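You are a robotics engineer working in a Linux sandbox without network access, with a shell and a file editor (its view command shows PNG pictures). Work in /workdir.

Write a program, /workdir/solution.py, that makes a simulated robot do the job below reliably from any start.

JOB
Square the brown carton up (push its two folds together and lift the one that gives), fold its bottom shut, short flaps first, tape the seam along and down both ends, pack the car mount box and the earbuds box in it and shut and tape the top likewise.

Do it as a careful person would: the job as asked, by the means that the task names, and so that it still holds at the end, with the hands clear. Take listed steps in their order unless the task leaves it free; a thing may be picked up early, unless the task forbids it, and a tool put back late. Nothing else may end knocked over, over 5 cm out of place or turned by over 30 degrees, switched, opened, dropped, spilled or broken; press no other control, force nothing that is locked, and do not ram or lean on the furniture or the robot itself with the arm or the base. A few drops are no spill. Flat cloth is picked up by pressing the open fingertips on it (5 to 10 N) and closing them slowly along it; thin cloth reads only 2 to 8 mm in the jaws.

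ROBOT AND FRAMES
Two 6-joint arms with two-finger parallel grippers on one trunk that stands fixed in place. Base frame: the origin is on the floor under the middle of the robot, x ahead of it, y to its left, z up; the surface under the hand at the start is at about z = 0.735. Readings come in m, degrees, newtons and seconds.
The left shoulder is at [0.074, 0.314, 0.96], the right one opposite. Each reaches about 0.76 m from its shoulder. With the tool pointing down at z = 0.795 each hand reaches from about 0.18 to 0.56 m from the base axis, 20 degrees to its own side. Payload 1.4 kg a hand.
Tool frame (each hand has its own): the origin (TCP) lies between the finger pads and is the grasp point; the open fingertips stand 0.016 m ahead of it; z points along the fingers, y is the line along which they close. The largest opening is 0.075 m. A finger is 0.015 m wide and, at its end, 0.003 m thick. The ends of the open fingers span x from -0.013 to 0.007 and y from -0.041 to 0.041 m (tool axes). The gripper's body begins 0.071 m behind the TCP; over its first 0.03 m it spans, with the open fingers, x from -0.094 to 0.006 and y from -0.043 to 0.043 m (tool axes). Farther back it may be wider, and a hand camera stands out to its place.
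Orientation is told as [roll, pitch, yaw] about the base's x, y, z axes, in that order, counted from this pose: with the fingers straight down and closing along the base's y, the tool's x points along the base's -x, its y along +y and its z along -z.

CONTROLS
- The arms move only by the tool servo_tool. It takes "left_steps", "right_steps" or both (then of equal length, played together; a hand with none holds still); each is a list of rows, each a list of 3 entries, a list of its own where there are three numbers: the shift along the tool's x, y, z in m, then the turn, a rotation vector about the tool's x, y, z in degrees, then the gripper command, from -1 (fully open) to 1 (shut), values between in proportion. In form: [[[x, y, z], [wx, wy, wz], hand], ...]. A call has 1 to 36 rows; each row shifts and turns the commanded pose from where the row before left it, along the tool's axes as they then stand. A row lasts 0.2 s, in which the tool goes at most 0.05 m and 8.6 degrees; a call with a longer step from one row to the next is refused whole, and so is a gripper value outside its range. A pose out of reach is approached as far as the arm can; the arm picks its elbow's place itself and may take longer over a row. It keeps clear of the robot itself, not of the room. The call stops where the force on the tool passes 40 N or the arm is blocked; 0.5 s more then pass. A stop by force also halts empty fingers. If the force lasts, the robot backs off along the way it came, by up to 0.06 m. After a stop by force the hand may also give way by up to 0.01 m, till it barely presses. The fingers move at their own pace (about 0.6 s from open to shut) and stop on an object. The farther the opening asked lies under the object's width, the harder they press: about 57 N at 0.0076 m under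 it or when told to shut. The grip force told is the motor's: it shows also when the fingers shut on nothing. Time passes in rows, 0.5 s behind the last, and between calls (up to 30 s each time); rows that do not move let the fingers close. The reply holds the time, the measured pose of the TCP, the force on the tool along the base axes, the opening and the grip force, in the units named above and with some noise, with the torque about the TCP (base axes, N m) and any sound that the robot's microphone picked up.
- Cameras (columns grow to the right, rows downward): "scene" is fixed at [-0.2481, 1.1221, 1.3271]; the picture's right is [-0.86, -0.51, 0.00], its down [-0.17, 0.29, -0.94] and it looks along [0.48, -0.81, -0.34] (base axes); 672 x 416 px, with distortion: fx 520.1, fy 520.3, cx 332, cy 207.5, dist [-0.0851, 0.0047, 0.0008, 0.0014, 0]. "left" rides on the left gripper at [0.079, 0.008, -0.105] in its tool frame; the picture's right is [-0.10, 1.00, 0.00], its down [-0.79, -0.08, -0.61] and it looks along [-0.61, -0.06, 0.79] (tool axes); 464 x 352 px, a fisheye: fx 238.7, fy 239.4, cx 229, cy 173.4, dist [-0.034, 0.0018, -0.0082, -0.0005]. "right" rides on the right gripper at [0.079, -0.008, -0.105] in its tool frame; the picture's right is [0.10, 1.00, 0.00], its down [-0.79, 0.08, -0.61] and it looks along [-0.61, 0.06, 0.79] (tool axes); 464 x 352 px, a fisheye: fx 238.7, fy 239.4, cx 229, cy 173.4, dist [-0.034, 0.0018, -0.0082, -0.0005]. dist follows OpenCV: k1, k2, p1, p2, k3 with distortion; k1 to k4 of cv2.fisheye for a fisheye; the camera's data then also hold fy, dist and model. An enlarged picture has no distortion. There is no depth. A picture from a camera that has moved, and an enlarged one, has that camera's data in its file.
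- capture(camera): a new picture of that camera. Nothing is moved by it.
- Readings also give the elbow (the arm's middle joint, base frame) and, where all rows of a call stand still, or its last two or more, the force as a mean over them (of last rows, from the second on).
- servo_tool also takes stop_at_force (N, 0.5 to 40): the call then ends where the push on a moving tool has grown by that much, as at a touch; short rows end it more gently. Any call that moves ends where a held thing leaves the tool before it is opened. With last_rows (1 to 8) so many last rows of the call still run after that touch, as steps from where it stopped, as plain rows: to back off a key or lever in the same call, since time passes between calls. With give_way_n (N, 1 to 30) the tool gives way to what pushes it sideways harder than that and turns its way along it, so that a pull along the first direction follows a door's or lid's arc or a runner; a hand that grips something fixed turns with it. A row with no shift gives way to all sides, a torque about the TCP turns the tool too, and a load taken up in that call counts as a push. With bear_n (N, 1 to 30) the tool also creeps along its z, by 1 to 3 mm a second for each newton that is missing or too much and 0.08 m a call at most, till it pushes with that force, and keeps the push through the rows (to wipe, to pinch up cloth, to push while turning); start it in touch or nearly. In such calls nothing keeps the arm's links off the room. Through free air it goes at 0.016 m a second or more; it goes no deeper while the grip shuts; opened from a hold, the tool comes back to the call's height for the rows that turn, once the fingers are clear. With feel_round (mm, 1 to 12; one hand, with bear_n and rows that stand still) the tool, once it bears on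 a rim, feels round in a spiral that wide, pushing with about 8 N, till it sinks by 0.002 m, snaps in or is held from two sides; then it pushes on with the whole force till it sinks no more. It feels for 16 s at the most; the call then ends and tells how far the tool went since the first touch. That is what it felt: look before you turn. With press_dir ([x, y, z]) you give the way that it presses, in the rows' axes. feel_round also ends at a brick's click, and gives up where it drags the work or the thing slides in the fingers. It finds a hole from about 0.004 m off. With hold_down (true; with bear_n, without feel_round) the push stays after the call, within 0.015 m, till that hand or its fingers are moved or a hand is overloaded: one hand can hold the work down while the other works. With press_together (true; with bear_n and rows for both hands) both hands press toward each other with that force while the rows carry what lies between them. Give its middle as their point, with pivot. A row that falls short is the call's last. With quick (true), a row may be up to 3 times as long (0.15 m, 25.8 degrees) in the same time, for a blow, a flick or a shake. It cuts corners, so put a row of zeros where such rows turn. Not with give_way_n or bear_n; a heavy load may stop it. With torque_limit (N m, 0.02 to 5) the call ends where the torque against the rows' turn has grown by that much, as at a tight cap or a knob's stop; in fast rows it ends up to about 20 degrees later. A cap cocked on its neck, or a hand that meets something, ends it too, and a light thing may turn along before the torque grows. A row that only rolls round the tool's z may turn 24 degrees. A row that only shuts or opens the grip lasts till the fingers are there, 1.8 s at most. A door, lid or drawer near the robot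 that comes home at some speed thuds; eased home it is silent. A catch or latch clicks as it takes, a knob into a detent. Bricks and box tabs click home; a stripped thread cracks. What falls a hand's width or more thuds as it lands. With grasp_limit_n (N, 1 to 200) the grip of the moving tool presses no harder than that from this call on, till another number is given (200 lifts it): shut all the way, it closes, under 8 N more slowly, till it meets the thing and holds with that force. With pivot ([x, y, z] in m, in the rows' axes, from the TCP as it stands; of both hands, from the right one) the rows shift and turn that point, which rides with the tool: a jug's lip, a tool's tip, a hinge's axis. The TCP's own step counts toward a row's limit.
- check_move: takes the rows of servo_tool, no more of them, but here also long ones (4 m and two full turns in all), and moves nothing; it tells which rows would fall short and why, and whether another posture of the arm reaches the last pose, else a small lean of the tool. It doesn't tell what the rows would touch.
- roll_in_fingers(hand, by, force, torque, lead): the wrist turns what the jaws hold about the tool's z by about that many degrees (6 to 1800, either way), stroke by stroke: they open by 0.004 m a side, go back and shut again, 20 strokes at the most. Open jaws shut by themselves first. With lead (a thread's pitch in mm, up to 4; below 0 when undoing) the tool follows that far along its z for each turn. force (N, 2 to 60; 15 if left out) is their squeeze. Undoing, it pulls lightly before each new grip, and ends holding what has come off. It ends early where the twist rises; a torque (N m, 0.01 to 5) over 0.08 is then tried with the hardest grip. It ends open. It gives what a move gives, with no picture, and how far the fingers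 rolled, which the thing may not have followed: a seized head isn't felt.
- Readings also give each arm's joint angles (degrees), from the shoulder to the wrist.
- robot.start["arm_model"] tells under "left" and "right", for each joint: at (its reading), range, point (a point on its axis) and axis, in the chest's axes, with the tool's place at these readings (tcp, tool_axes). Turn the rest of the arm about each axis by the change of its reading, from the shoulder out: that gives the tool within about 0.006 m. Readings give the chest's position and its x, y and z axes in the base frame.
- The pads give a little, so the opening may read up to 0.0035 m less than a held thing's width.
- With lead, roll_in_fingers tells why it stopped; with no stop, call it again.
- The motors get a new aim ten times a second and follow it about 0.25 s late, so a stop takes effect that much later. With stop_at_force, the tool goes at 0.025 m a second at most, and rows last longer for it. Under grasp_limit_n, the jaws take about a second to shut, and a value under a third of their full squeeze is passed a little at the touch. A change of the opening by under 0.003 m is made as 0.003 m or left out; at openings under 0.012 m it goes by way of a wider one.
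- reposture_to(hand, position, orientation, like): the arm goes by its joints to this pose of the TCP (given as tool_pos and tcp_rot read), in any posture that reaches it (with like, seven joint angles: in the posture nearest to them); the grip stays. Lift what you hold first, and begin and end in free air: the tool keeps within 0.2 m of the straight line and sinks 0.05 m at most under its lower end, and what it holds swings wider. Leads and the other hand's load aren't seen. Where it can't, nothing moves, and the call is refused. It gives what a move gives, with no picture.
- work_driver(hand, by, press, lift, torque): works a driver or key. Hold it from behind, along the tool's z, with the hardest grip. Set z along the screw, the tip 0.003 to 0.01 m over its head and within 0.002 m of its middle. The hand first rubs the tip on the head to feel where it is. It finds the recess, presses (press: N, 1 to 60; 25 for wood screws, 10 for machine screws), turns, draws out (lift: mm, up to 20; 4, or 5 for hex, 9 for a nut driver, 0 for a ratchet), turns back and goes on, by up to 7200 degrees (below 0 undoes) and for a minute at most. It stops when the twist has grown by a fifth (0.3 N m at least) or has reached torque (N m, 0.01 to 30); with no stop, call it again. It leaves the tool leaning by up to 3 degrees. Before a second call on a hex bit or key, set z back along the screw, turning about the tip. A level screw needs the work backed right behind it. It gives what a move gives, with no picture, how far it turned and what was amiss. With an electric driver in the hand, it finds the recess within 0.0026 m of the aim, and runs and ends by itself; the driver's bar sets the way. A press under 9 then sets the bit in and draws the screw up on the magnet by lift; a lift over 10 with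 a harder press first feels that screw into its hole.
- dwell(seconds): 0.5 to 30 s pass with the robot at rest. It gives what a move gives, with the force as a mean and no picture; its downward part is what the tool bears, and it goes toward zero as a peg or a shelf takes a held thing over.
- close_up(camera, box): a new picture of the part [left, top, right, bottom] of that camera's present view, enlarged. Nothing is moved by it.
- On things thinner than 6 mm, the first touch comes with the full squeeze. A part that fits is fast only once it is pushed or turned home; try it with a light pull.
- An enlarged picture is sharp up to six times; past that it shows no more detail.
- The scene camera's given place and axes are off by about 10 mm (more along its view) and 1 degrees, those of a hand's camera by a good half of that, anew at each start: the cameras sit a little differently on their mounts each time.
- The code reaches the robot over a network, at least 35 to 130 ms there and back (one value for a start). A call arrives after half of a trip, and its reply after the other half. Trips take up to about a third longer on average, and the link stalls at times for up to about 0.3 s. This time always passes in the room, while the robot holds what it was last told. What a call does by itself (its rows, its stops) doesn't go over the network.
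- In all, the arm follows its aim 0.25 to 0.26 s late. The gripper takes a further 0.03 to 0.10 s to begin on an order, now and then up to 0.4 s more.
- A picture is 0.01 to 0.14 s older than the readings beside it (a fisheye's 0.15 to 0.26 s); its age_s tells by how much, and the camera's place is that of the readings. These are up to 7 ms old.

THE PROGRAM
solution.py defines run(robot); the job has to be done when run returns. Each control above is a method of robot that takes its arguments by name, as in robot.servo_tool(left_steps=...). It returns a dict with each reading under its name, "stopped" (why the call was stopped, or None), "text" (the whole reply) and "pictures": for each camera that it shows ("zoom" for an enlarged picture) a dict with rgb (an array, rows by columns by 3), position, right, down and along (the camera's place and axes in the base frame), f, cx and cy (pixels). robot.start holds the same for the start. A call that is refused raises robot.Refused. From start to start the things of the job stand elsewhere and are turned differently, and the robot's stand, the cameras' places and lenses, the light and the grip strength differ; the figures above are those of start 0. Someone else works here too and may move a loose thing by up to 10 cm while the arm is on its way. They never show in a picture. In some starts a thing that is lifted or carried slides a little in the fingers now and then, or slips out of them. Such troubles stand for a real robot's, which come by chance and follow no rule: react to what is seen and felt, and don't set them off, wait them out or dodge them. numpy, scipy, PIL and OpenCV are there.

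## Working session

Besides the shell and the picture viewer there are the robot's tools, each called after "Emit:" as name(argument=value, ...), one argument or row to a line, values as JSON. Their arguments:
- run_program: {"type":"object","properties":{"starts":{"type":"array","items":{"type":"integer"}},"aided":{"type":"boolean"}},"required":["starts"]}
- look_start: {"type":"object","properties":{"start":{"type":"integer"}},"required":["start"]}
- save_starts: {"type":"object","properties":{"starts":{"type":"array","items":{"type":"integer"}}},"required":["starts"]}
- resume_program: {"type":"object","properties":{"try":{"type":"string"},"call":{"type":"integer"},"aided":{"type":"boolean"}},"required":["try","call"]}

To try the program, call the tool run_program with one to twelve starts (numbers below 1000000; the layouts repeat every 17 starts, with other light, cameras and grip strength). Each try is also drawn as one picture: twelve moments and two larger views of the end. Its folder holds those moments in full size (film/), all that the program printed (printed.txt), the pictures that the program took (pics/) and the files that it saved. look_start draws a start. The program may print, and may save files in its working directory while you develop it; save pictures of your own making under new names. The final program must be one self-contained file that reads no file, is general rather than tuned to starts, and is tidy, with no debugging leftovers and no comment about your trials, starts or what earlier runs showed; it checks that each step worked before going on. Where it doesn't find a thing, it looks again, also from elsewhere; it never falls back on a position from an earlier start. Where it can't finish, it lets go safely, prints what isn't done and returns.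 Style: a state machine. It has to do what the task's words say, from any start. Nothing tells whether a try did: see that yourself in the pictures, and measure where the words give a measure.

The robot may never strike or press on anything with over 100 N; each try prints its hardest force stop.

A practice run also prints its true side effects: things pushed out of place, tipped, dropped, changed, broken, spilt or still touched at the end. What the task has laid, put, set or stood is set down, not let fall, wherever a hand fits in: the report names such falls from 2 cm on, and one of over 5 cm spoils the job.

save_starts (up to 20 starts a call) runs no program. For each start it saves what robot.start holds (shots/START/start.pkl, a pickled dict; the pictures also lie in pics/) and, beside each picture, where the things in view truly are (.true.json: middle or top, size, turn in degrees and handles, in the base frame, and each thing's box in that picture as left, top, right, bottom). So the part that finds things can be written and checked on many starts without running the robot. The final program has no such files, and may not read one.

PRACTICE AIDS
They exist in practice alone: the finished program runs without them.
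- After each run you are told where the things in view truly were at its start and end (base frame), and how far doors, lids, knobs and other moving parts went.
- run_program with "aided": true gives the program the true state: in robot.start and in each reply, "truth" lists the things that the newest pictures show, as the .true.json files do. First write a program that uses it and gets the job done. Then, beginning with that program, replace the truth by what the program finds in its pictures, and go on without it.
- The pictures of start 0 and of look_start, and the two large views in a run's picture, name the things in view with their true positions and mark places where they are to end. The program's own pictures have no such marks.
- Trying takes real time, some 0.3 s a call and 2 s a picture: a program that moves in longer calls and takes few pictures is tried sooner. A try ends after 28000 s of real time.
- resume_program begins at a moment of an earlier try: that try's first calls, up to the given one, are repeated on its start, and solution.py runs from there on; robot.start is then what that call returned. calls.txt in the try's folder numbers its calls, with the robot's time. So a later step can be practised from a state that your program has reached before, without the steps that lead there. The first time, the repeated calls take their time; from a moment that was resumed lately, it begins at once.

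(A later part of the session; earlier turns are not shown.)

Emit:
run_program(
  starts=[0,1,3,5,7,10],
  aided=true,
)

```text
start 0: the program ran to its end; ended at 56 s after 52 calls; force stops 0; side effects: none; picture: runs/045_start0/film.png
truly, at the start (base frame, m): brown carton middle [0.435, -0.01, 0.743], turned -90.0 degrees; car mount box middle [0.335, 0.272, 0.765], turned -138.0 degrees; brown carton inside top [0.39, -0.01, 0.819], turned -90.0 degrees; earbuds box middle [0.555, 0.281, 0.757], turned 176.0 degrees; red tape gun middle [0.479, -0.436, 0.77], turned 10.0 degrees; brown carton right bottom flap middle [0.35, -0.196, 0.745], turned to -0.0 degrees (shut 90.0, open 0.0); brown carton back bottom flap middle [0.346, -0.16, 0.752], turned to 0.0 degrees (shut 90.0, open 0.0); short pink lead middle [0.519, 0.688, 0.737]; brown carton back wall middle [0.435, -0.16, 0.752], turned to 178.0 degrees (shut 90.0, open 0.0); short blue lead middle [0.519, 0.773, 0.737]; narrow pink plug middle [0.602, 0.669, 0.739], turned -90.0 degrees; brown carton back top flap middle [0.524, -0.16, 0.752], turned to 0.0 degrees (shut 90.0, open 0.0); wide pink plug middle [0.601, 0.709, 0.739], turned -90.0 degrees; short white lead middle [0.519, 0.858, 0.737]; narrow blue plug middle [0.602, 0.754, 0.739], turned -90.0 degrees; wide blue plug middle [0.601, 0.794, 0.739], turned -90.0 degrees
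truly, at the end (base frame, m): brown carton middle [0.435, -0.01, 0.743], turned -90.0 degrees; car mount box middle [0.335, 0.272, 0.765], turned -138.0 degrees; brown carton inside top [0.39, -0.01, 0.819], turned -90.0 degrees; earbuds box middle [0.555, 0.281, 0.757], turned 176.0 degrees; brown carton left bottom flap middle [0.35, 0.025, 0.749], turned to 0.0 degrees (shut 90.0, open 0.0); brown carton front bottom flap middle [0.346, -0.01, 0.743], turned to 0.0 degrees (shut 90.0, open 0.0); brown carton left wall middle [0.435, 0.025, 0.749], turned to 2.0 degrees (shut 90.0, open 0.0); brown carton back bottom flap middle [0.346, -0.16, 0.752], turned to 0.0 degrees (shut 90.0, open 0.0); brown carton left top flap middle [0.519, 0.025, 0.749], turned to 0.0 degrees (shut 90.0, open 0.0); brown carton back wall middle [0.435, -0.16, 0.752], turned to 178.0 degrees (shut 90.0, open 0.0); brown carton front top flap middle [0.523, -0.01, 0.743], turned to 0.0 degrees (shut 90.0, open 0.0); packing board middle [0.485, -0.085, 0.738], turned -90.0 degrees; brown carton back top flap middle [0.524, -0.16, 0.752], turned to 0.0 degrees (shut 90.0, open 0.0); red tape gun middle [0.479, -0.436, 0.77], turned 10.0 degrees
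truly, parts that move: brown carton right bottom flap turns from 90 (shut) to 0 (open) degrees: -0 at the start, -0 to -0 on the way, -0 at the end; brown carton back bottom flap turns from 90 (shut) to 0 (open) degrees: 0 at the start, 0 to 0 on the way, 0 at the end; brown carton back wall turns from 90 (shut) to 0 (open) degrees: 178 at the start, 178 to 178 on the way, 178 at the end; brown carton back top flap turns from 90 (shut) to 0 (open) degrees: 0 at the start, 0 to 0 on the way, 0 at the end; brown carton left bottom flap turns from 90 (shut) to 0 (open) degrees: 0 at the start, 0 to 0 on the way, 0 at the end; brown carton left wall turns from 90 (shut) to 0 (open) degrees: 2 at the start, 2 to 2 on the way, 2 at the end; brown carton front bottom flap turns from 90 (shut) to 0 (open) degrees: 0 at the start, 0 to 0 on the way, 0 at the end; brown carton left top flap turns from 90 (shut) to 0 (open) degrees: 0 at the start, 0 to 0 on the way, 0 at the end

start 1: the program ran to its end; ended at 56 s after 52 calls; force stops 0; side effects: none; picture: runs/045_start1/film.png
truly, at the start (base frame, m): brown carton middle [0.494, -0.053, 0.743], turned -80.0 degrees; car mount box middle [0.368, 0.131, 0.765], turned 159.0 degrees; brown carton inside top [0.45, -0.06, 0.819], turned -80.0 degrees; earbuds box middle [0.564, 0.208, 0.757], turned -107.0 degrees; brown carton front bottom flap middle [0.407, -0.068, 0.743], turned to 0.0 degrees (shut 90.0, open 0.0); brown carton left bottom flap middle [0.405, -0.032, 0.749], turned to 0.0 degrees (shut 90.0, open 0.0); brown carton back bottom flap middle [0.432, -0.216, 0.752], turned to 0.0 degrees (shut 90.0, open 0.0); brown carton left wall middle [0.489, -0.018, 0.749], turned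 to 2.0 degrees (shut 90.0, open 0.0); brown carton back wall middle [0.52, -0.201, 0.752], turned to 178.0 degrees (shut 90.0, open 0.0); packing board middle [0.543, -0.145, 0.738], turned -90.0 degrees; brown carton left top flap middle [0.572, -0.004, 0.749], turned to 0.0 degrees (shut 90.0, open 0.0); brown carton front top flap middle [0.582, -0.038, 0.743], turned to 0.0 degrees (shut 90.0, open 0.0); brown carton back top flap middle [0.607, -0.186, 0.752], turned to 0.0 degrees (shut 90.0, open 0.0)
truly, at the end (base frame, m): brown carton middle [0.494, -0.053, 0.743], turned -80.0 degrees; car mount box middle [0.368, 0.131, 0.765], turned 159.0 degrees; brown carton inside top [0.45, -0.06, 0.819], turned -80.0 degrees; earbuds box middle [0.564, 0.208, 0.757], turned -107.0 degrees; brown carton left bottom flap middle [0.405, -0.032, 0.749], turned to 0.0 degrees (shut 90.0, open 0.0); brown carton front bottom flap middle [0.407, -0.068, 0.743], turned to 0.0 degrees (shut 90.0, open 0.0); brown carton left wall middle [0.489, -0.018, 0.749], turned to 2.0 degrees (shut 90.0, open 0.0); brown carton back bottom flap middle [0.432, -0.216, 0.752], turned to 0.0 degrees (shut 90.0, open 0.0); brown carton left top flap middle [0.572, -0.004, 0.749], turned to 0.0 degrees (shut 90.0, open 0.0); brown carton back wall middle [0.52, -0.201, 0.752], turned to 178.0 degrees (shut 90.0, open 0.0); brown carton front top flap middle [0.582, -0.038, 0.743], turned to 0.0 degrees (shut 90.0, open 0.0); packing board middle [0.543, -0.145, 0.738], turned -90.0 degrees; brown carton back top flap middle [0.607, -0.186, 0.752], turned to 0.0 degrees (shut 90.0, open 0.0)
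truly, parts that move: brown carton front bottom flap turns from 90 (shut) to 0 (open) degrees: 0 at the start, 0 to 0 on the way, 0 at the end; brown carton left bottom flap turns from 90 (shut) to 0 (open) degrees: 0 at the start, 0 to 0 on the way, 0 at the end; brown carton back bottom flap turns from 90 (shut) to 0 (open) degrees: 0 at the start, 0 to 0 on the way, 0 at the end; brown carton left wall turns from 90 (shut) to 0 (open) degrees: 2 at the start, 2 to 2 on the way, 2 at the end; brown carton back wall turns from 90 (shut) to 0 (open) degrees: 178 at the start, 178 to 178 on the way, 178 at the end; brown carton left top flap turns from 90 (shut) to 0 (open) degrees: 0 at the start, 0 to 0 on the way, 0 at the end; brown carton front top flap turns from 90 (shut) to 0 (open) degrees: 0 at the start, 0 to 0 on the way, 0 at the end; brown carton back top flap turns from 90 (shut) to 0 (open) degrees: 0 at the start, 0 to 0 on the way, 0 at the end

start 3: the program ran to its end; ended at 55 s after 52 calls; force stops 0; side effects: none; picture: runs/045_start3/film.png
truly, at the start (base frame, m): brown carton middle [0.328, -0.148, 0.743], turned -90.0 degrees; car mount box middle [0.257, 0.044, 0.765], turned -131.0 degrees; brown carton inside top [0.284, -0.148, 0.819], turned -90.0 degrees; earbuds box middle [0.46, 0.151, 0.757], turned 121.0 degrees; brown carton back wall middle [0.329, -0.298, 0.752], turned to 178.0 degrees (shut 90.0, open 0.0); packing board middle [0.378, -0.223, 0.738], turned -90.0 degrees; brown carton back bottom flap middle [0.24, -0.298, 0.752], turned to 0.0 degrees (shut 90.0, open 0.0); brown carton back top flap middle [0.417, -0.297, 0.752], turned to 0.0 degrees (shut 90.0, open 0.0); brown carton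 left wall middle [0.328, -0.113, 0.749], turned to 2.0 degrees (shut 90.0, open 0.0); brown carton front bottom flap middle [0.24, -0.148, 0.743], turned to 0.0 degrees (shut 90.0, open 0.0); brown carton front top flap middle [0.417, -0.148, 0.743], turned to 0.0 degrees (shut 90.0, open 0.0); brown carton left bottom flap middle [0.243, -0.113, 0.749], turned to 0.0 degrees (shut 90.0, open 0.0); brown carton left top flap middle [0.413, -0.112, 0.749], turned to 0.0 degrees (shut 90.0, open 0.0); short pink lead middle [0.419, 0.588, 0.737]; narrow pink plug middle [0.502, 0.569, 0.739], turned -90.0 degrees; short blue lead middle [0.419, 0.673, 0.737]
truly, at the end (base frame, m): brown carton middle [0.328, -0.148, 0.743], turned -90.0 degrees; car mount box middle [0.257, 0.044, 0.765], turned -131.0 degrees; brown carton inside top [0.284, -0.148, 0.819], turned -90.0 degrees; earbuds box middle [0.46, 0.151, 0.757], turned 121.0 degrees; brown carton left wall middle [0.328, -0.113, 0.749], turned to 2.0 degrees (shut 90.0, open 0.0); brown carton left bottom flap middle [0.243, -0.113, 0.749], turned to 0.0 degrees (shut 90.0, open 0.0); brown carton front bottom flap middle [0.24, -0.148, 0.743], turned to 0.0 degrees (shut 90.0, open 0.0); brown carton left top flap middle [0.413, -0.112, 0.749], turned to 0.0 degrees (shut 90.0, open 0.0); packing board middle [0.378, -0.223, 0.738], turned -90.0 degrees; brown carton front top flap middle [0.417, -0.148, 0.743], turned to 0.0 degrees (shut 90.0, open 0.0); brown carton back wall middle [0.329, -0.298, 0.752], turned to 178.0 degrees (shut 90.0, open 0.0); brown carton back bottom flap middle [0.24, -0.298, 0.752], turned to 0.0 degrees (shut 90.0, open 0.0); brown carton back top flap middle [0.417, -0.297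, 0.752], turned to 0.0 degrees (shut 90.0, open 0.0)
truly, parts that move: brown carton back wall turns from 90 (shut) to 0 (open) degrees: 178 at the start, 178 to 178 on the way, 178 at the end; brown carton back bottom flap turns from 90 (shut) to 0 (open) degrees: 0 at the start, 0 to 0 on the way, 0 at the end; brown carton back top flap turns from 90 (shut) to 0 (open) degrees: 0 at the start, 0 to 0 on the way, 0 at the end; brown carton left wall turns from 90 (shut) to 0 (open) degrees: 2 at the start, 2 to 2 on the way, 2 at the end; brown carton front bottom flap turns from 90 (shut) to 0 (open) degrees: 0 at the start, 0 to 0 on the way, 0 at the end; brown carton front top flap turns from 90 (shut) to 0 (open) degrees: 0 at the start, 0 to 0 on the way, 0 at the end; brown carton left bottom flap turns from 90 (shut) to 0 (open) degrees: 0 at the start, 0 to 0 on the way, 0 at the end; brown carton left top flap turns from 90 (shut) to 0 (open) degrees: 0 at the start, 0 to 0 on the way, 0 at the end

start 5: the program ran to its end; ended at 51 s after 52 calls; force stops 0; side effects: none; picture: runs/045_start5/film.png
truly, at the start (base frame, m): brown carton middle [0.491, -0.187, 0.743], turned -61.0 degrees; car mount box middle [0.366, 0.139, 0.765], turned -159.0 degrees; brown carton inside top [0.453, -0.209, 0.819], turned -61.0 degrees; earbuds box middle [0.404, 0.02, 0.757], turned 107.0 degrees; brown carton left bottom flap middle [0.4, -0.198, 0.749], turned to 0.0 degrees (shut 90.0, open 0.0); brown carton front bottom flap middle [0.414, -0.231, 0.743], turned to 0.0 degrees (shut 90.0, open 0.0); brown carton back bottom flap middle [0.488, -0.361, 0.752], turned to 0.0 degrees (shut 90.0, open 0.0); brown carton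 left wall middle [0.474, -0.156, 0.749], turned to 2.0 degrees (shut 90.0, open 0.0); brown carton right bottom flap middle [0.508, -0.39, 0.745], turned to -0.0 degrees (shut 90.0, open 0.0); packing board middle [0.536, -0.216, 0.738], turned -91.0 degrees; brown carton back wall middle [0.565, -0.317, 0.752], turned to 178.0 degrees (shut 90.0, open 0.0); brown carton left top flap middle [0.548, -0.115, 0.749], turned to 0.0 degrees (shut 90.0, open 0.0); brown carton front top flap middle [0.569, -0.143, 0.743], turned to 0.0 degrees (shut 90.0, open 0.0); short pink lead middle [0.569, 0.588, 0.737]; brown carton back top flap middle [0.642, -0.274, 0.752], turned to 0.0 degrees (shut 90.0, open 0.0); red tape gun middle [0.525, -0.566, 0.77], turned 9.0 degrees
truly, at the end (base frame, m): brown carton middle [0.491, -0.187, 0.743], turned -61.0 degrees; car mount box middle [0.366, 0.139, 0.765], turned -159.0 degrees; brown carton inside top [0.453, -0.209, 0.819], turned -61.0 degrees; earbuds box middle [0.404, 0.02, 0.757], turned 107.0 degrees; brown carton left bottom flap middle [0.4, -0.198, 0.749], turned to 0.0 degrees (shut 90.0, open 0.0); brown carton front bottom flap middle [0.414, -0.231, 0.743], turned to 0.0 degrees (shut 90.0, open 0.0); brown carton left wall middle [0.474, -0.156, 0.749], turned to 2.0 degrees (shut 90.0, open 0.0); brown carton left top flap middle [0.548, -0.115, 0.749], turned to 0.0 degrees (shut 90.0, open 0.0); packing board middle [0.536, -0.216, 0.738], turned -91.0 degrees; brown carton back bottom flap middle [0.488, -0.361, 0.752], turned to 0.0 degrees (shut 90.0, open 0.0); brown carton front top flap middle [0.569, -0.143, 0.743], turned to 0.0 degrees (shut 90.0, open 0.0); brown carton back wall middle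 [0.565, -0.317, 0.752], turned to 178.0 degrees (shut 90.0, open 0.0); brown carton right bottom flap middle [0.508, -0.39, 0.745], turned to -0.0 degrees (shut 90.0, open 0.0); brown carton back top flap middle [0.642, -0.274, 0.752], turned to 0.0 degrees (shut 90.0, open 0.0)
truly, parts that move: brown carton left bottom flap turns from 90 (shut) to 0 (open) degrees: 0 at the start, 0 to 0 on the way, 0 at the end; brown carton front bottom flap turns from 90 (shut) to 0 (open) degrees: 0 at the start, 0 to 0 on the way, 0 at the end; brown carton back bottom flap turns from 90 (shut) to 0 (open) degrees: 0 at the start, 0 to 0 on the way, 0 at the end; brown carton left wall turns from 90 (shut) to 0 (open) degrees: 2 at the start, 2 to 2 on the way, 2 at the end; brown carton right bottom flap turns from 90 (shut) to 0 (open) degrees: -0 at the start, -0 to -0 on the way, -0 at the end; brown carton back wall turns from 90 (shut) to 0 (open) degrees: 178 at the start, 178 to 178 on the way, 178 at the end; brown carton left top flap turns from 90 (shut) to 0 (open) degrees: 0 at the start, 0 to 0 on the way, 0 at the end; brown carton front top flap turns from 90 (shut) to 0 (open) degrees: 0 at the start, 0 to 0 on the way, 0 at the end

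start 7: the program ran to its end; ended at 55 s after 52 calls; force stops 0; side effects: none; picture: runs/045_start7/film.png
truly, at the start (base frame, m): brown carton middle [0.486, -0.017, 0.743], turned -90.0 degrees; car mount box middle [0.583, 0.193, 0.765], turned 132.0 degrees; brown carton inside top [0.441, -0.017, 0.819], turned -90.0 degrees; earbuds box middle [0.436, 0.303, 0.757], turned 115.0 degrees; red tape gun middle [0.533, -0.442, 0.77], turned 10.0 degrees; brown carton back bottom flap middle [0.398, -0.167, 0.752], turned to 0.0 degrees (shut 90.0, open 0.0); brown carton back wall middle [0.487, -0.167, 0.752], turned to 178.0 degrees (shut 90.0, open 0.0)
truly, at the end (base frame, m): brown carton middle [0.486, -0.017, 0.743], turned -90.0 degrees; car mount box middle [0.583, 0.193, 0.765], turned 132.0 degrees; brown carton inside top [0.441, -0.017, 0.819], turned -90.0 degrees; earbuds box middle [0.436, 0.303, 0.757], turned 115.0 degrees; brown carton left bottom flap middle [0.401, 0.018, 0.749], turned to 0.0 degrees (shut 90.0, open 0.0); brown carton front bottom flap middle [0.397, -0.017, 0.743], turned to 0.0 degrees (shut 90.0, open 0.0); brown carton left wall middle [0.486, 0.018, 0.749], turned to 2.0 degrees (shut 90.0, open 0.0); brown carton back bottom flap middle [0.398, -0.167, 0.752], turned to 0.0 degrees (shut 90.0, open 0.0); brown carton back wall middle [0.487, -0.167, 0.752], turned to 178.0 degrees (shut 90.0, open 0.0); brown carton left top flap middle [0.571, 0.019, 0.749], turned to 0.0 degrees (shut 90.0, open 0.0); brown carton front top flap middle [0.575, -0.016, 0.743], turned to 0.0 degrees (shut 90.0, open 0.0); packing board middle [0.536, -0.091, 0.738], turned -90.0 degrees; brown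 carton back top flap middle [0.576, -0.166, 0.752], turned to 0.0 degrees (shut 90.0, open 0.0); red tape gun middle [0.533, -0.442, 0.77], turned 10.0 degrees
truly, parts that move: brown carton back bottom flap turns from 90 (shut) to 0 (open) degrees: 0 at the start, 0 to 0 on the way, 0 at the end; brown carton back wall turns from 90 (shut) to 0 (open) degrees: 178 at the start, 178 to 178 on the way, 178 at the end; brown carton back top flap turns from 90 (shut) to 0 (open) degrees: 0 at the start, 0 to 0 on the way, 0 at the end; brown carton left bottom flap turns from 90 (shut) to 0 (open) degrees: 0 at the start, 0 to 0 on the way, 0 at the end; brown carton front bottom flap turns from 90 (shut) to 0 (open) degrees: 0 at the start, 0 to 0 on the way, 0 at the end; brown carton left wall turns from 90 (shut) to 0 (open) degrees: 2 at the start, 2 to 2 on the way, 2 at the end; brown carton left top flap turns from 90 (shut) to 0 (open) degrees: 0 at the start, 0 to 0 on the way, 0 at the end; brown carton front top flap turns from 90 (shut) to 0 (open) degrees: 0 at the start, 0 to 0 on the way, 0 at the end

start 10: the program ran to its end; ended at 52 s after 52 calls; force stops 0; side effects: none; picture: runs/045_start10/film.png
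truly, at the start (base frame, m): brown carton middle [0.321, -0.188, 0.743], turned -11.0 degrees; car mount box middle [0.289, 0.134, 0.765], turned -74.0 degrees; brown carton inside top [0.312, -0.231, 0.819], turned -11.0 degrees; earbuds box middle [0.412, 0.028, 0.757], turned -9.0 degrees; brown carton left bottom flap middle [0.27, -0.264, 0.749], turned to 0.0 degrees (shut 90.0, open 0.0); brown carton front bottom flap middle [0.304, -0.275, 0.743], turned to 0.0 degrees (shut 90.0, open 0.0); brown carton left wall middle [0.286, -0.181, 0.749], turned to 2.0 degrees (shut 90.0, open 0.0); packing board middle [0.381, -0.247, 0.738], turned -90.0 degrees; brown carton left top flap middle [0.302, -0.098, 0.749], turned to 0.0 degrees (shut 90.0, open 0.0); brown carton back bottom flap middle [0.451, -0.303, 0.752], turned to 0.0 degrees (shut 90.0, open 0.0); brown carton front top flap middle [0.337, -0.1, 0.743], turned to 0.0 degrees (shut 90.0, open 0.0); brown carton back wall middle [0.468, -0.216, 0.752], turned to 178.0 degrees (shut 90.0, open 0.0); short pink lead middle [0.419, 0.538, 0.737]; brown carton back top flap middle [0.485, -0.129, 0.752], turned to 0.0 degrees (shut 90.0, open 0.0); brown carton right top flap middle [0.518, -0.139, 0.745], turned to -0.0 degrees (shut 90.0, open 0.0); narrow pink plug middle [0.502, 0.519, 0.739], turned -90.0 degrees
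truly, at the end (base frame, m): brown carton middle [0.321, -0.188, 0.743], turned -11.0 degrees; car mount box middle [0.289, 0.134, 0.765], turned -74.0 degrees; brown carton inside top [0.312, -0.231, 0.819], turned -11.0 degrees; earbuds box middle [0.412, 0.028, 0.757], turned -9.0 degrees; brown carton left wall middle [0.286, -0.181, 0.749], turned to 2.0 degrees (shut 90.0, open 0.0); brown carton left top flap middle [0.302, -0.098, 0.749], turned to 0.0 degrees (shut 90.0, open 0.0); brown carton front top flap middle [0.337, -0.1, 0.743], turned to 0.0 degrees (shut 90.0, open 0.0); brown carton left bottom flap middle [0.27, -0.264, 0.749], turned to 0.0 degrees (shut 90.0, open 0.0); brown carton front bottom flap middle [0.304, -0.275, 0.743], turned to 0.0 degrees (shut 90.0, open 0.0); packing board middle [0.381, -0.247, 0.738], turned -90.0 degrees; brown carton back wall middle [0.468, -0.216, 0.752], turned to 178.0 degrees (shut 90.0, open 0.0); brown carton back top flap middle [0.485, -0.129, 0.752], turned to 0.0 degrees (shut 90.0, open 0.0); brown carton back bottom flap middle [0.451, -0.303, 0.752], turned to 0.0 degrees (shut 90.0, open 0.0)
truly, parts that move: brown carton left bottom flap turns from 90 (shut) to 0 (open) degrees: 0 at the start, 0 to 0 on the way, 0 at the end; brown carton front bottom flap turns from 90 (shut) to 0 (open) degrees: 0 at the start, 0 to 0 on the way, 0 at the end; brown carton left wall turns from 90 (shut) to 0 (open) degrees: 2 at the start, 2 to 2 on the way, 2 at the end; brown carton left top flap turns from 90 (shut) to 0 (open) degrees: 0 at the start, 0 to 0 on the way, 0 at the end; brown carton back bottom flap turns from 90 (shut) to 0 (open) degrees: 0 at the start, 0 to 0 on the way, 0 at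 the end; brown carton front top flap turns from 90 (shut) to 0 (open) degrees: 0 at the start, 0 to 0 on the way, 0 at the end; brown carton back wall turns from 90 (shut) to 0 (open) degrees: 178 at the start, 178 to 178 on the way, 178 at the end; brown carton back top flap turns from 90 (shut) to 0 (open) degrees: 0 at the start, 0 to 0 on the way, 0 at the end
```

```bash
cd /workdir; ls runs/045_start0 runs/045_start0/pics | head -30; python3 - <<'E'
import pickle,cv2,numpy as np
D=pickle.load(open('runs/045_start0/calib.pkl','rb'))
ims=[]
for r in D[1:]:
    for k,p in r['pictures'].items():
        if k!='scene': ims.append(cv2.resize(p['rgb'][:260,:,::-1],None,fx=.7,fy=.7,interpolation=cv2.INTER_AREA))
ims=ims[:20]
cv2.imwrite('v/a.png',np.vstack([np.hstack(ims[i:i+4]) for i in range(0,20,4)]))
print(D[1].keys()); print(D[0]['arm_model'])
E
```

```text
runs/045_start0:
calib.pkl
calls.txt
film
film.png
pics
printed.txt
solution.py
state.txt

runs/045_start0/pics:
000_left.json
000_left.png
000_right.json
000_right.png
000_scene.json
000_scene.png
002_left.json
002_left.png
003_right.json
003_right.png
004_scene.json
004_scene.png
006_left.json
006_left.png
007_right.json
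007_right.png
010_left.json
010_left.png
011_right.json
dict_keys(['stopped', 'text', 'taken', 'truth', 'pictures'])
{'left': {'at': [-45.9, 22.8, 0.0, 82.42, 73.63, 91.27, -45.62], 'range': [[-148.0, 173.0], [-88.0, 118.0], [0.0, 0.0], [2.0, 175.0], [-88.0, 88.0], [2.0, 178.0], [-118.0, 118.0]], 'point': [[0.06, 0.3, -0.0409], [0.0739, 0.3143, 0.0], [0.0739, 0.3143, 0.0], [0.1451, 0.3878, 0.2434], [0.3206, 0.5689, 0.2369], [0.3491, 0.5983, 0.1637], [0.3216, 0.571, 0.1277]], 'axis': [[0.0, 0.0, -1.0], [-0.7181, 0.6959, 0.0], [0.0, 0.0, 0.0], [-0.7181, 0.6959, 0.0], [-0.7181, 0.6959, 0.0], [0.6958, 0.718, 0.0201], [0.002, -0.0299, 0.9996]], 'slides': [False, False, False, False, False, False, False], 'tcp': [0.2773, 0.5747, -0.0032], 'tool_axes': [[-1.0, -0.005, 0.0018], [-0.005, 0.9995, 0.0299], [-0.002, 0.0299, -0.9996]]}, 'right': {'at': [-23.27, 6.22, 0.0, 104.28, 69.62, 91.23, -22.77], 'range': [[-148.0, 173.0], [-88.0, 118.0], [0.0, 0.0], [2.0, 175.0], [-88.0, 88.0], [2.0, 178.0], [-118.0, 118.0]], 'point': [[0.06, -0.3, -0.0409], [0.0784, -0.3079, 0.0], [0.0784, -0.3079, 0.0], [0.1047, -0.3192, 0.2624], [0.3348, -0.4181, 0.2328], [0.3709, -0.4337, 0.1588], [0.3342, -0.4188, 0.1235]], 'axis': [[0.0, 0.0, 1.0], [0.395, 0.9187, 0.0], [0.0, 0.0, 0.0], [0.395, 0.9187, 0.0], [0.395, 0.9187, 0.0], [-0.9187, 0.395, 0.0022], [-0.0105, -0.0188, -0.9998]], 'slides': [False, False, False, False, False, False, False], 'tcp': [0.2889, -0.4208, -0.007], 'tool_axes': [[-0.9999, 0.0088, 0.0103], [0.0086, 0.9998, -0.0189], [-0.0105, -0.0188, -0.9998]]}}
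```

View /workdir/v/a.png

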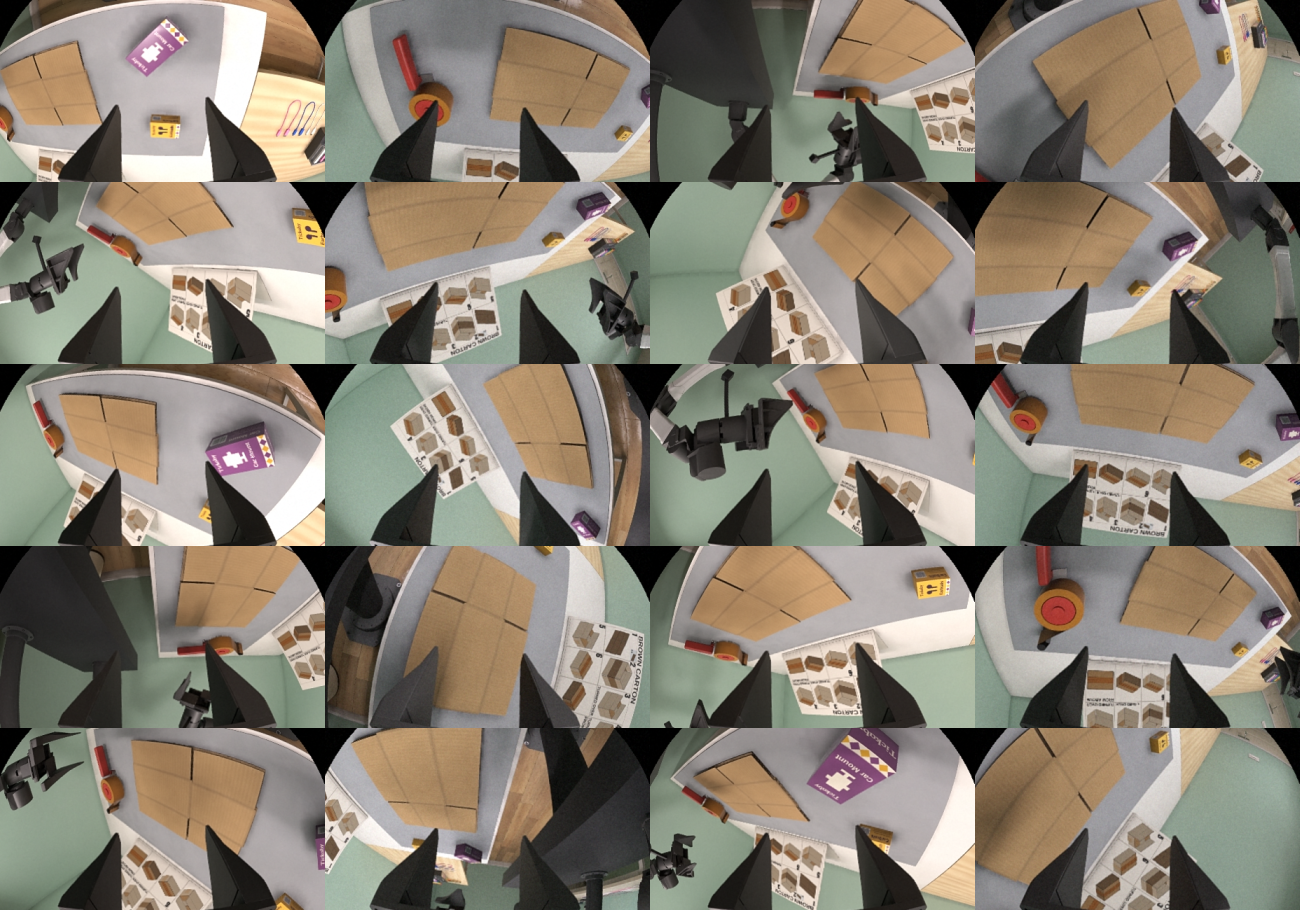

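```bash
cd /workdir; python3 - <<'E'
import pickle,cv2,numpy as np
D=pickle.load(open('runs/045_start0/calib.pkl','rb'))
print(D[1]['taken'],D[1]['text'][:300])
for t in D[1]['truth']+D[2]['truth']:
    if 'board' in t['name'] or 'wall' in t['name'] or 'flap' in t['name']: print(t)
ims=[cv2.resize(D[i]['pictures'][c]['rgb'][y:y+170,x:x+220,::-1],None,fx=3,fy=3,interpolation=cv2.INTER_CUBIC) for i,c,x,y in ((2,'right',230,20),(2,'right',20,20),(1,'left',150,0),(1,'left',0,30))]
cv2.imwrite('v/a.png',np.vstack([np.hstack(ims[:2]),np.hstack(ims[2:])]))
E
```

```text
 taken
{'name': 'brown carton right bottom flap', 'centre': [0.35, -0.196, 0.745], 'handles': [[0.32, -0.172, 0.745]], 'moves': 'turns', 'axis': [0.0, 1.0, -0.03], 'pivot': [0.388, -0.195, 0.745], 'now': -0.0, 'shut_open': [90.0, 0.0]}
{'name': 'brown carton back bottom flap', 'centre': [0.346, -0.16, 0.752], 'handles': [[0.316, -0.196, 0.752]], 'moves': 'turns', 'axis': [0.0, -1.0, 0.0], 'pivot': [0.384, -0.16, 0.752], 'now': 0.0, 'shut_open': [90.0, 0.0]}
{'name': 'brown carton back wall', 'centre': [0.435, -0.16, 0.752], 'moves': 'turns', 'axis': [-1.0, 0.0, 0.0], 'pivot': [0.435, -0.27, 0.75], 'now': 178.0, 'shut_open': [90.0, 0.0]}
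{'name': 'brown carton back top flap', 'centre': [0.524, -0.16, 0.752], 'handles': [[0.553, -0.16, 0.752]], 'moves': 'turns', 'axis': [0.0, 1.0, 0.0], 'pivot': [0.485, -0.16, 0.752], 'now': 0.0, 'shut_open': [90.0, 0.0]}
{'name': 'brown carton left bottom flap', 'centre': [0.35, 0.025, 0.749], 'handles': [[0.32, 0.001, 0.75]], 'moves': 'turns', 'axis': [0.0, -1.0, 0.03], 'pivot': [0.388, 0.025, 0.749], 'now': 0.0, 'shut_open': [90.0, 0.0]}
{'name': 'packing board', 'centre': [0.485, -0.085, 0.738], 'size': [0.98, 0.46, 0.006], 'yaw': -90.0, 'tilt': 0, 'foot_top_z': [0.735, 0.741]}
{'name': 'brown carton left wall', 'centre': [0.435, 0.025, 0.749], 'moves': 'turns', 'axis': [-1.0, 0.0, 0.0], 'pivot': [0.435, -0.05, 0.75], 'now': 2.0, 'shut_open': [90.0, 0.0]}
{'name': 'brown carton front bottom flap', 'centre': [0.346, -0.01, 0.743], 'handles': [[0.316, 0.025, 0.743]], 'moves': 'turns', 'axis': [0.0, 1.0, 0.0], 'pivot': [0.384, -0.01, 0.743], 'now': 0.0, 'shut_open': [90.0, 0.0]}
{'name': 'brown carton left top flap', 'centre': [0.519, 0.025, 0.749], 'handles': [[0.549, 0.025, 0.749]], 'moves': 'turns', 'axis': [0.0, 1.0, -0.03], 'pivot': [0.481, 0.025, 0.749], 'now': 0.0, 'shut_open': [90.0, 0.0]}
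{'name': 'brown carton front top flap', 'centre': [0.523, -0.01, 0.743], 'handles': [[0.553, -0.01, 0.743]], 'moves': 'turns', 'axis': [0.0, -1.0, 0.0], 'pivot': [0.485, -0.01, 0.743], 'now': 0.0, 'shut_open': [90.0, 0.0]}
{'name': 'brown carton back bottom flap', 'centre': [0.346, -0.16, 0.752], 'handles': [[0.316, -0.196, 0.752]], 'moves': 'turns', 'axis': [0.0, -1.0, 0.0], 'pivot': [0.384, -0.16, 0.752], 'now': 0.0, 'shut_open': [90.0, 0.0]}
{'name': 'brown carton back wall', 'centre': [0.435, -0.16, 0.752], 'moves': 'turns', 'axis': [-1.0, 0.0, 0.0], 'pivot': [0.435, -0.27, 0.75], 'now': 178.0, 'shut_open': [90.0, 0.0]}
{'name': 'brown carton back top flap', 'centre': [0.524, -0.16, 0.752], 'handles': [[0.553, -0.16, 0.752]], 'moves': 'turns', 'axis': [0.0, 1.0, 0.0], 'pivot': [0.485, -0.16, 0.752], 'now': 0.0, 'shut_open': [90.0, 0.0]}
{'name': 'brown carton left bottom flap', 'centre': [0.35, 0.025, 0.749], 'handles': [[0.32, 0.001, 0.75]], 'moves': 'turns', 'axis': [0.0, -1.0, 0.03], 'pivot': [0.388, 0.025, 0.749], 'now': 0.0, 'shut_open': [90.0, 0.0]}
{'name': 'packing board', 'centre': [0.485, -0.085, 0.738], 'size': [0.98, 0.46, 0.006], 'yaw': -90.0, 'tilt': 0, 'foot_top_z': [0.735, 0.741]}
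{'name': 'brown carton left wall', 'centre': [0.435, 0.025, 0.749], 'moves': 'turns', 'axis': [-1.0, 0.0, 0.0], 'pivot': [0.435, -0.05, 0.75], 'now': 2.0, 'shut_open': [90.0, 0.0]}
{'name': 'brown carton front bottom flap', 'centre': [0.346, -0.01, 0.743], 'handles': [[0.316, 0.025, 0.743]], 'moves': 'turns', 'axis': [0.0, 1.0, 0.0], 'pivot': [0.384, -0.01, 0.743], 'now': 0.0, 'shut_open': [90.0, 0.0]}
{'name': 'brown carton left top flap', 'centre': [0.519, 0.025, 0.749], 'handles': [[0.549, 0.025, 0.749]], 'moves': 'turns', 'axis': [0.0, 1.0, -0.03], 'pivot': [0.481, 0.025, 0.749], 'now': 0.0, 'shut_open': [90.0, 0.0]}
{'name': 'brown carton front top flap', 'centre': [0.523, -0.01, 0.743], 'handles': [[0.553, -0.01, 0.743]], 'moves': 'turns', 'axis': [0.0, -1.0, 0.0], 'pivot': [0.485, -0.01, 0.743], 'now': 0.0, 'shut_open': [90.0, 0.0]}
```

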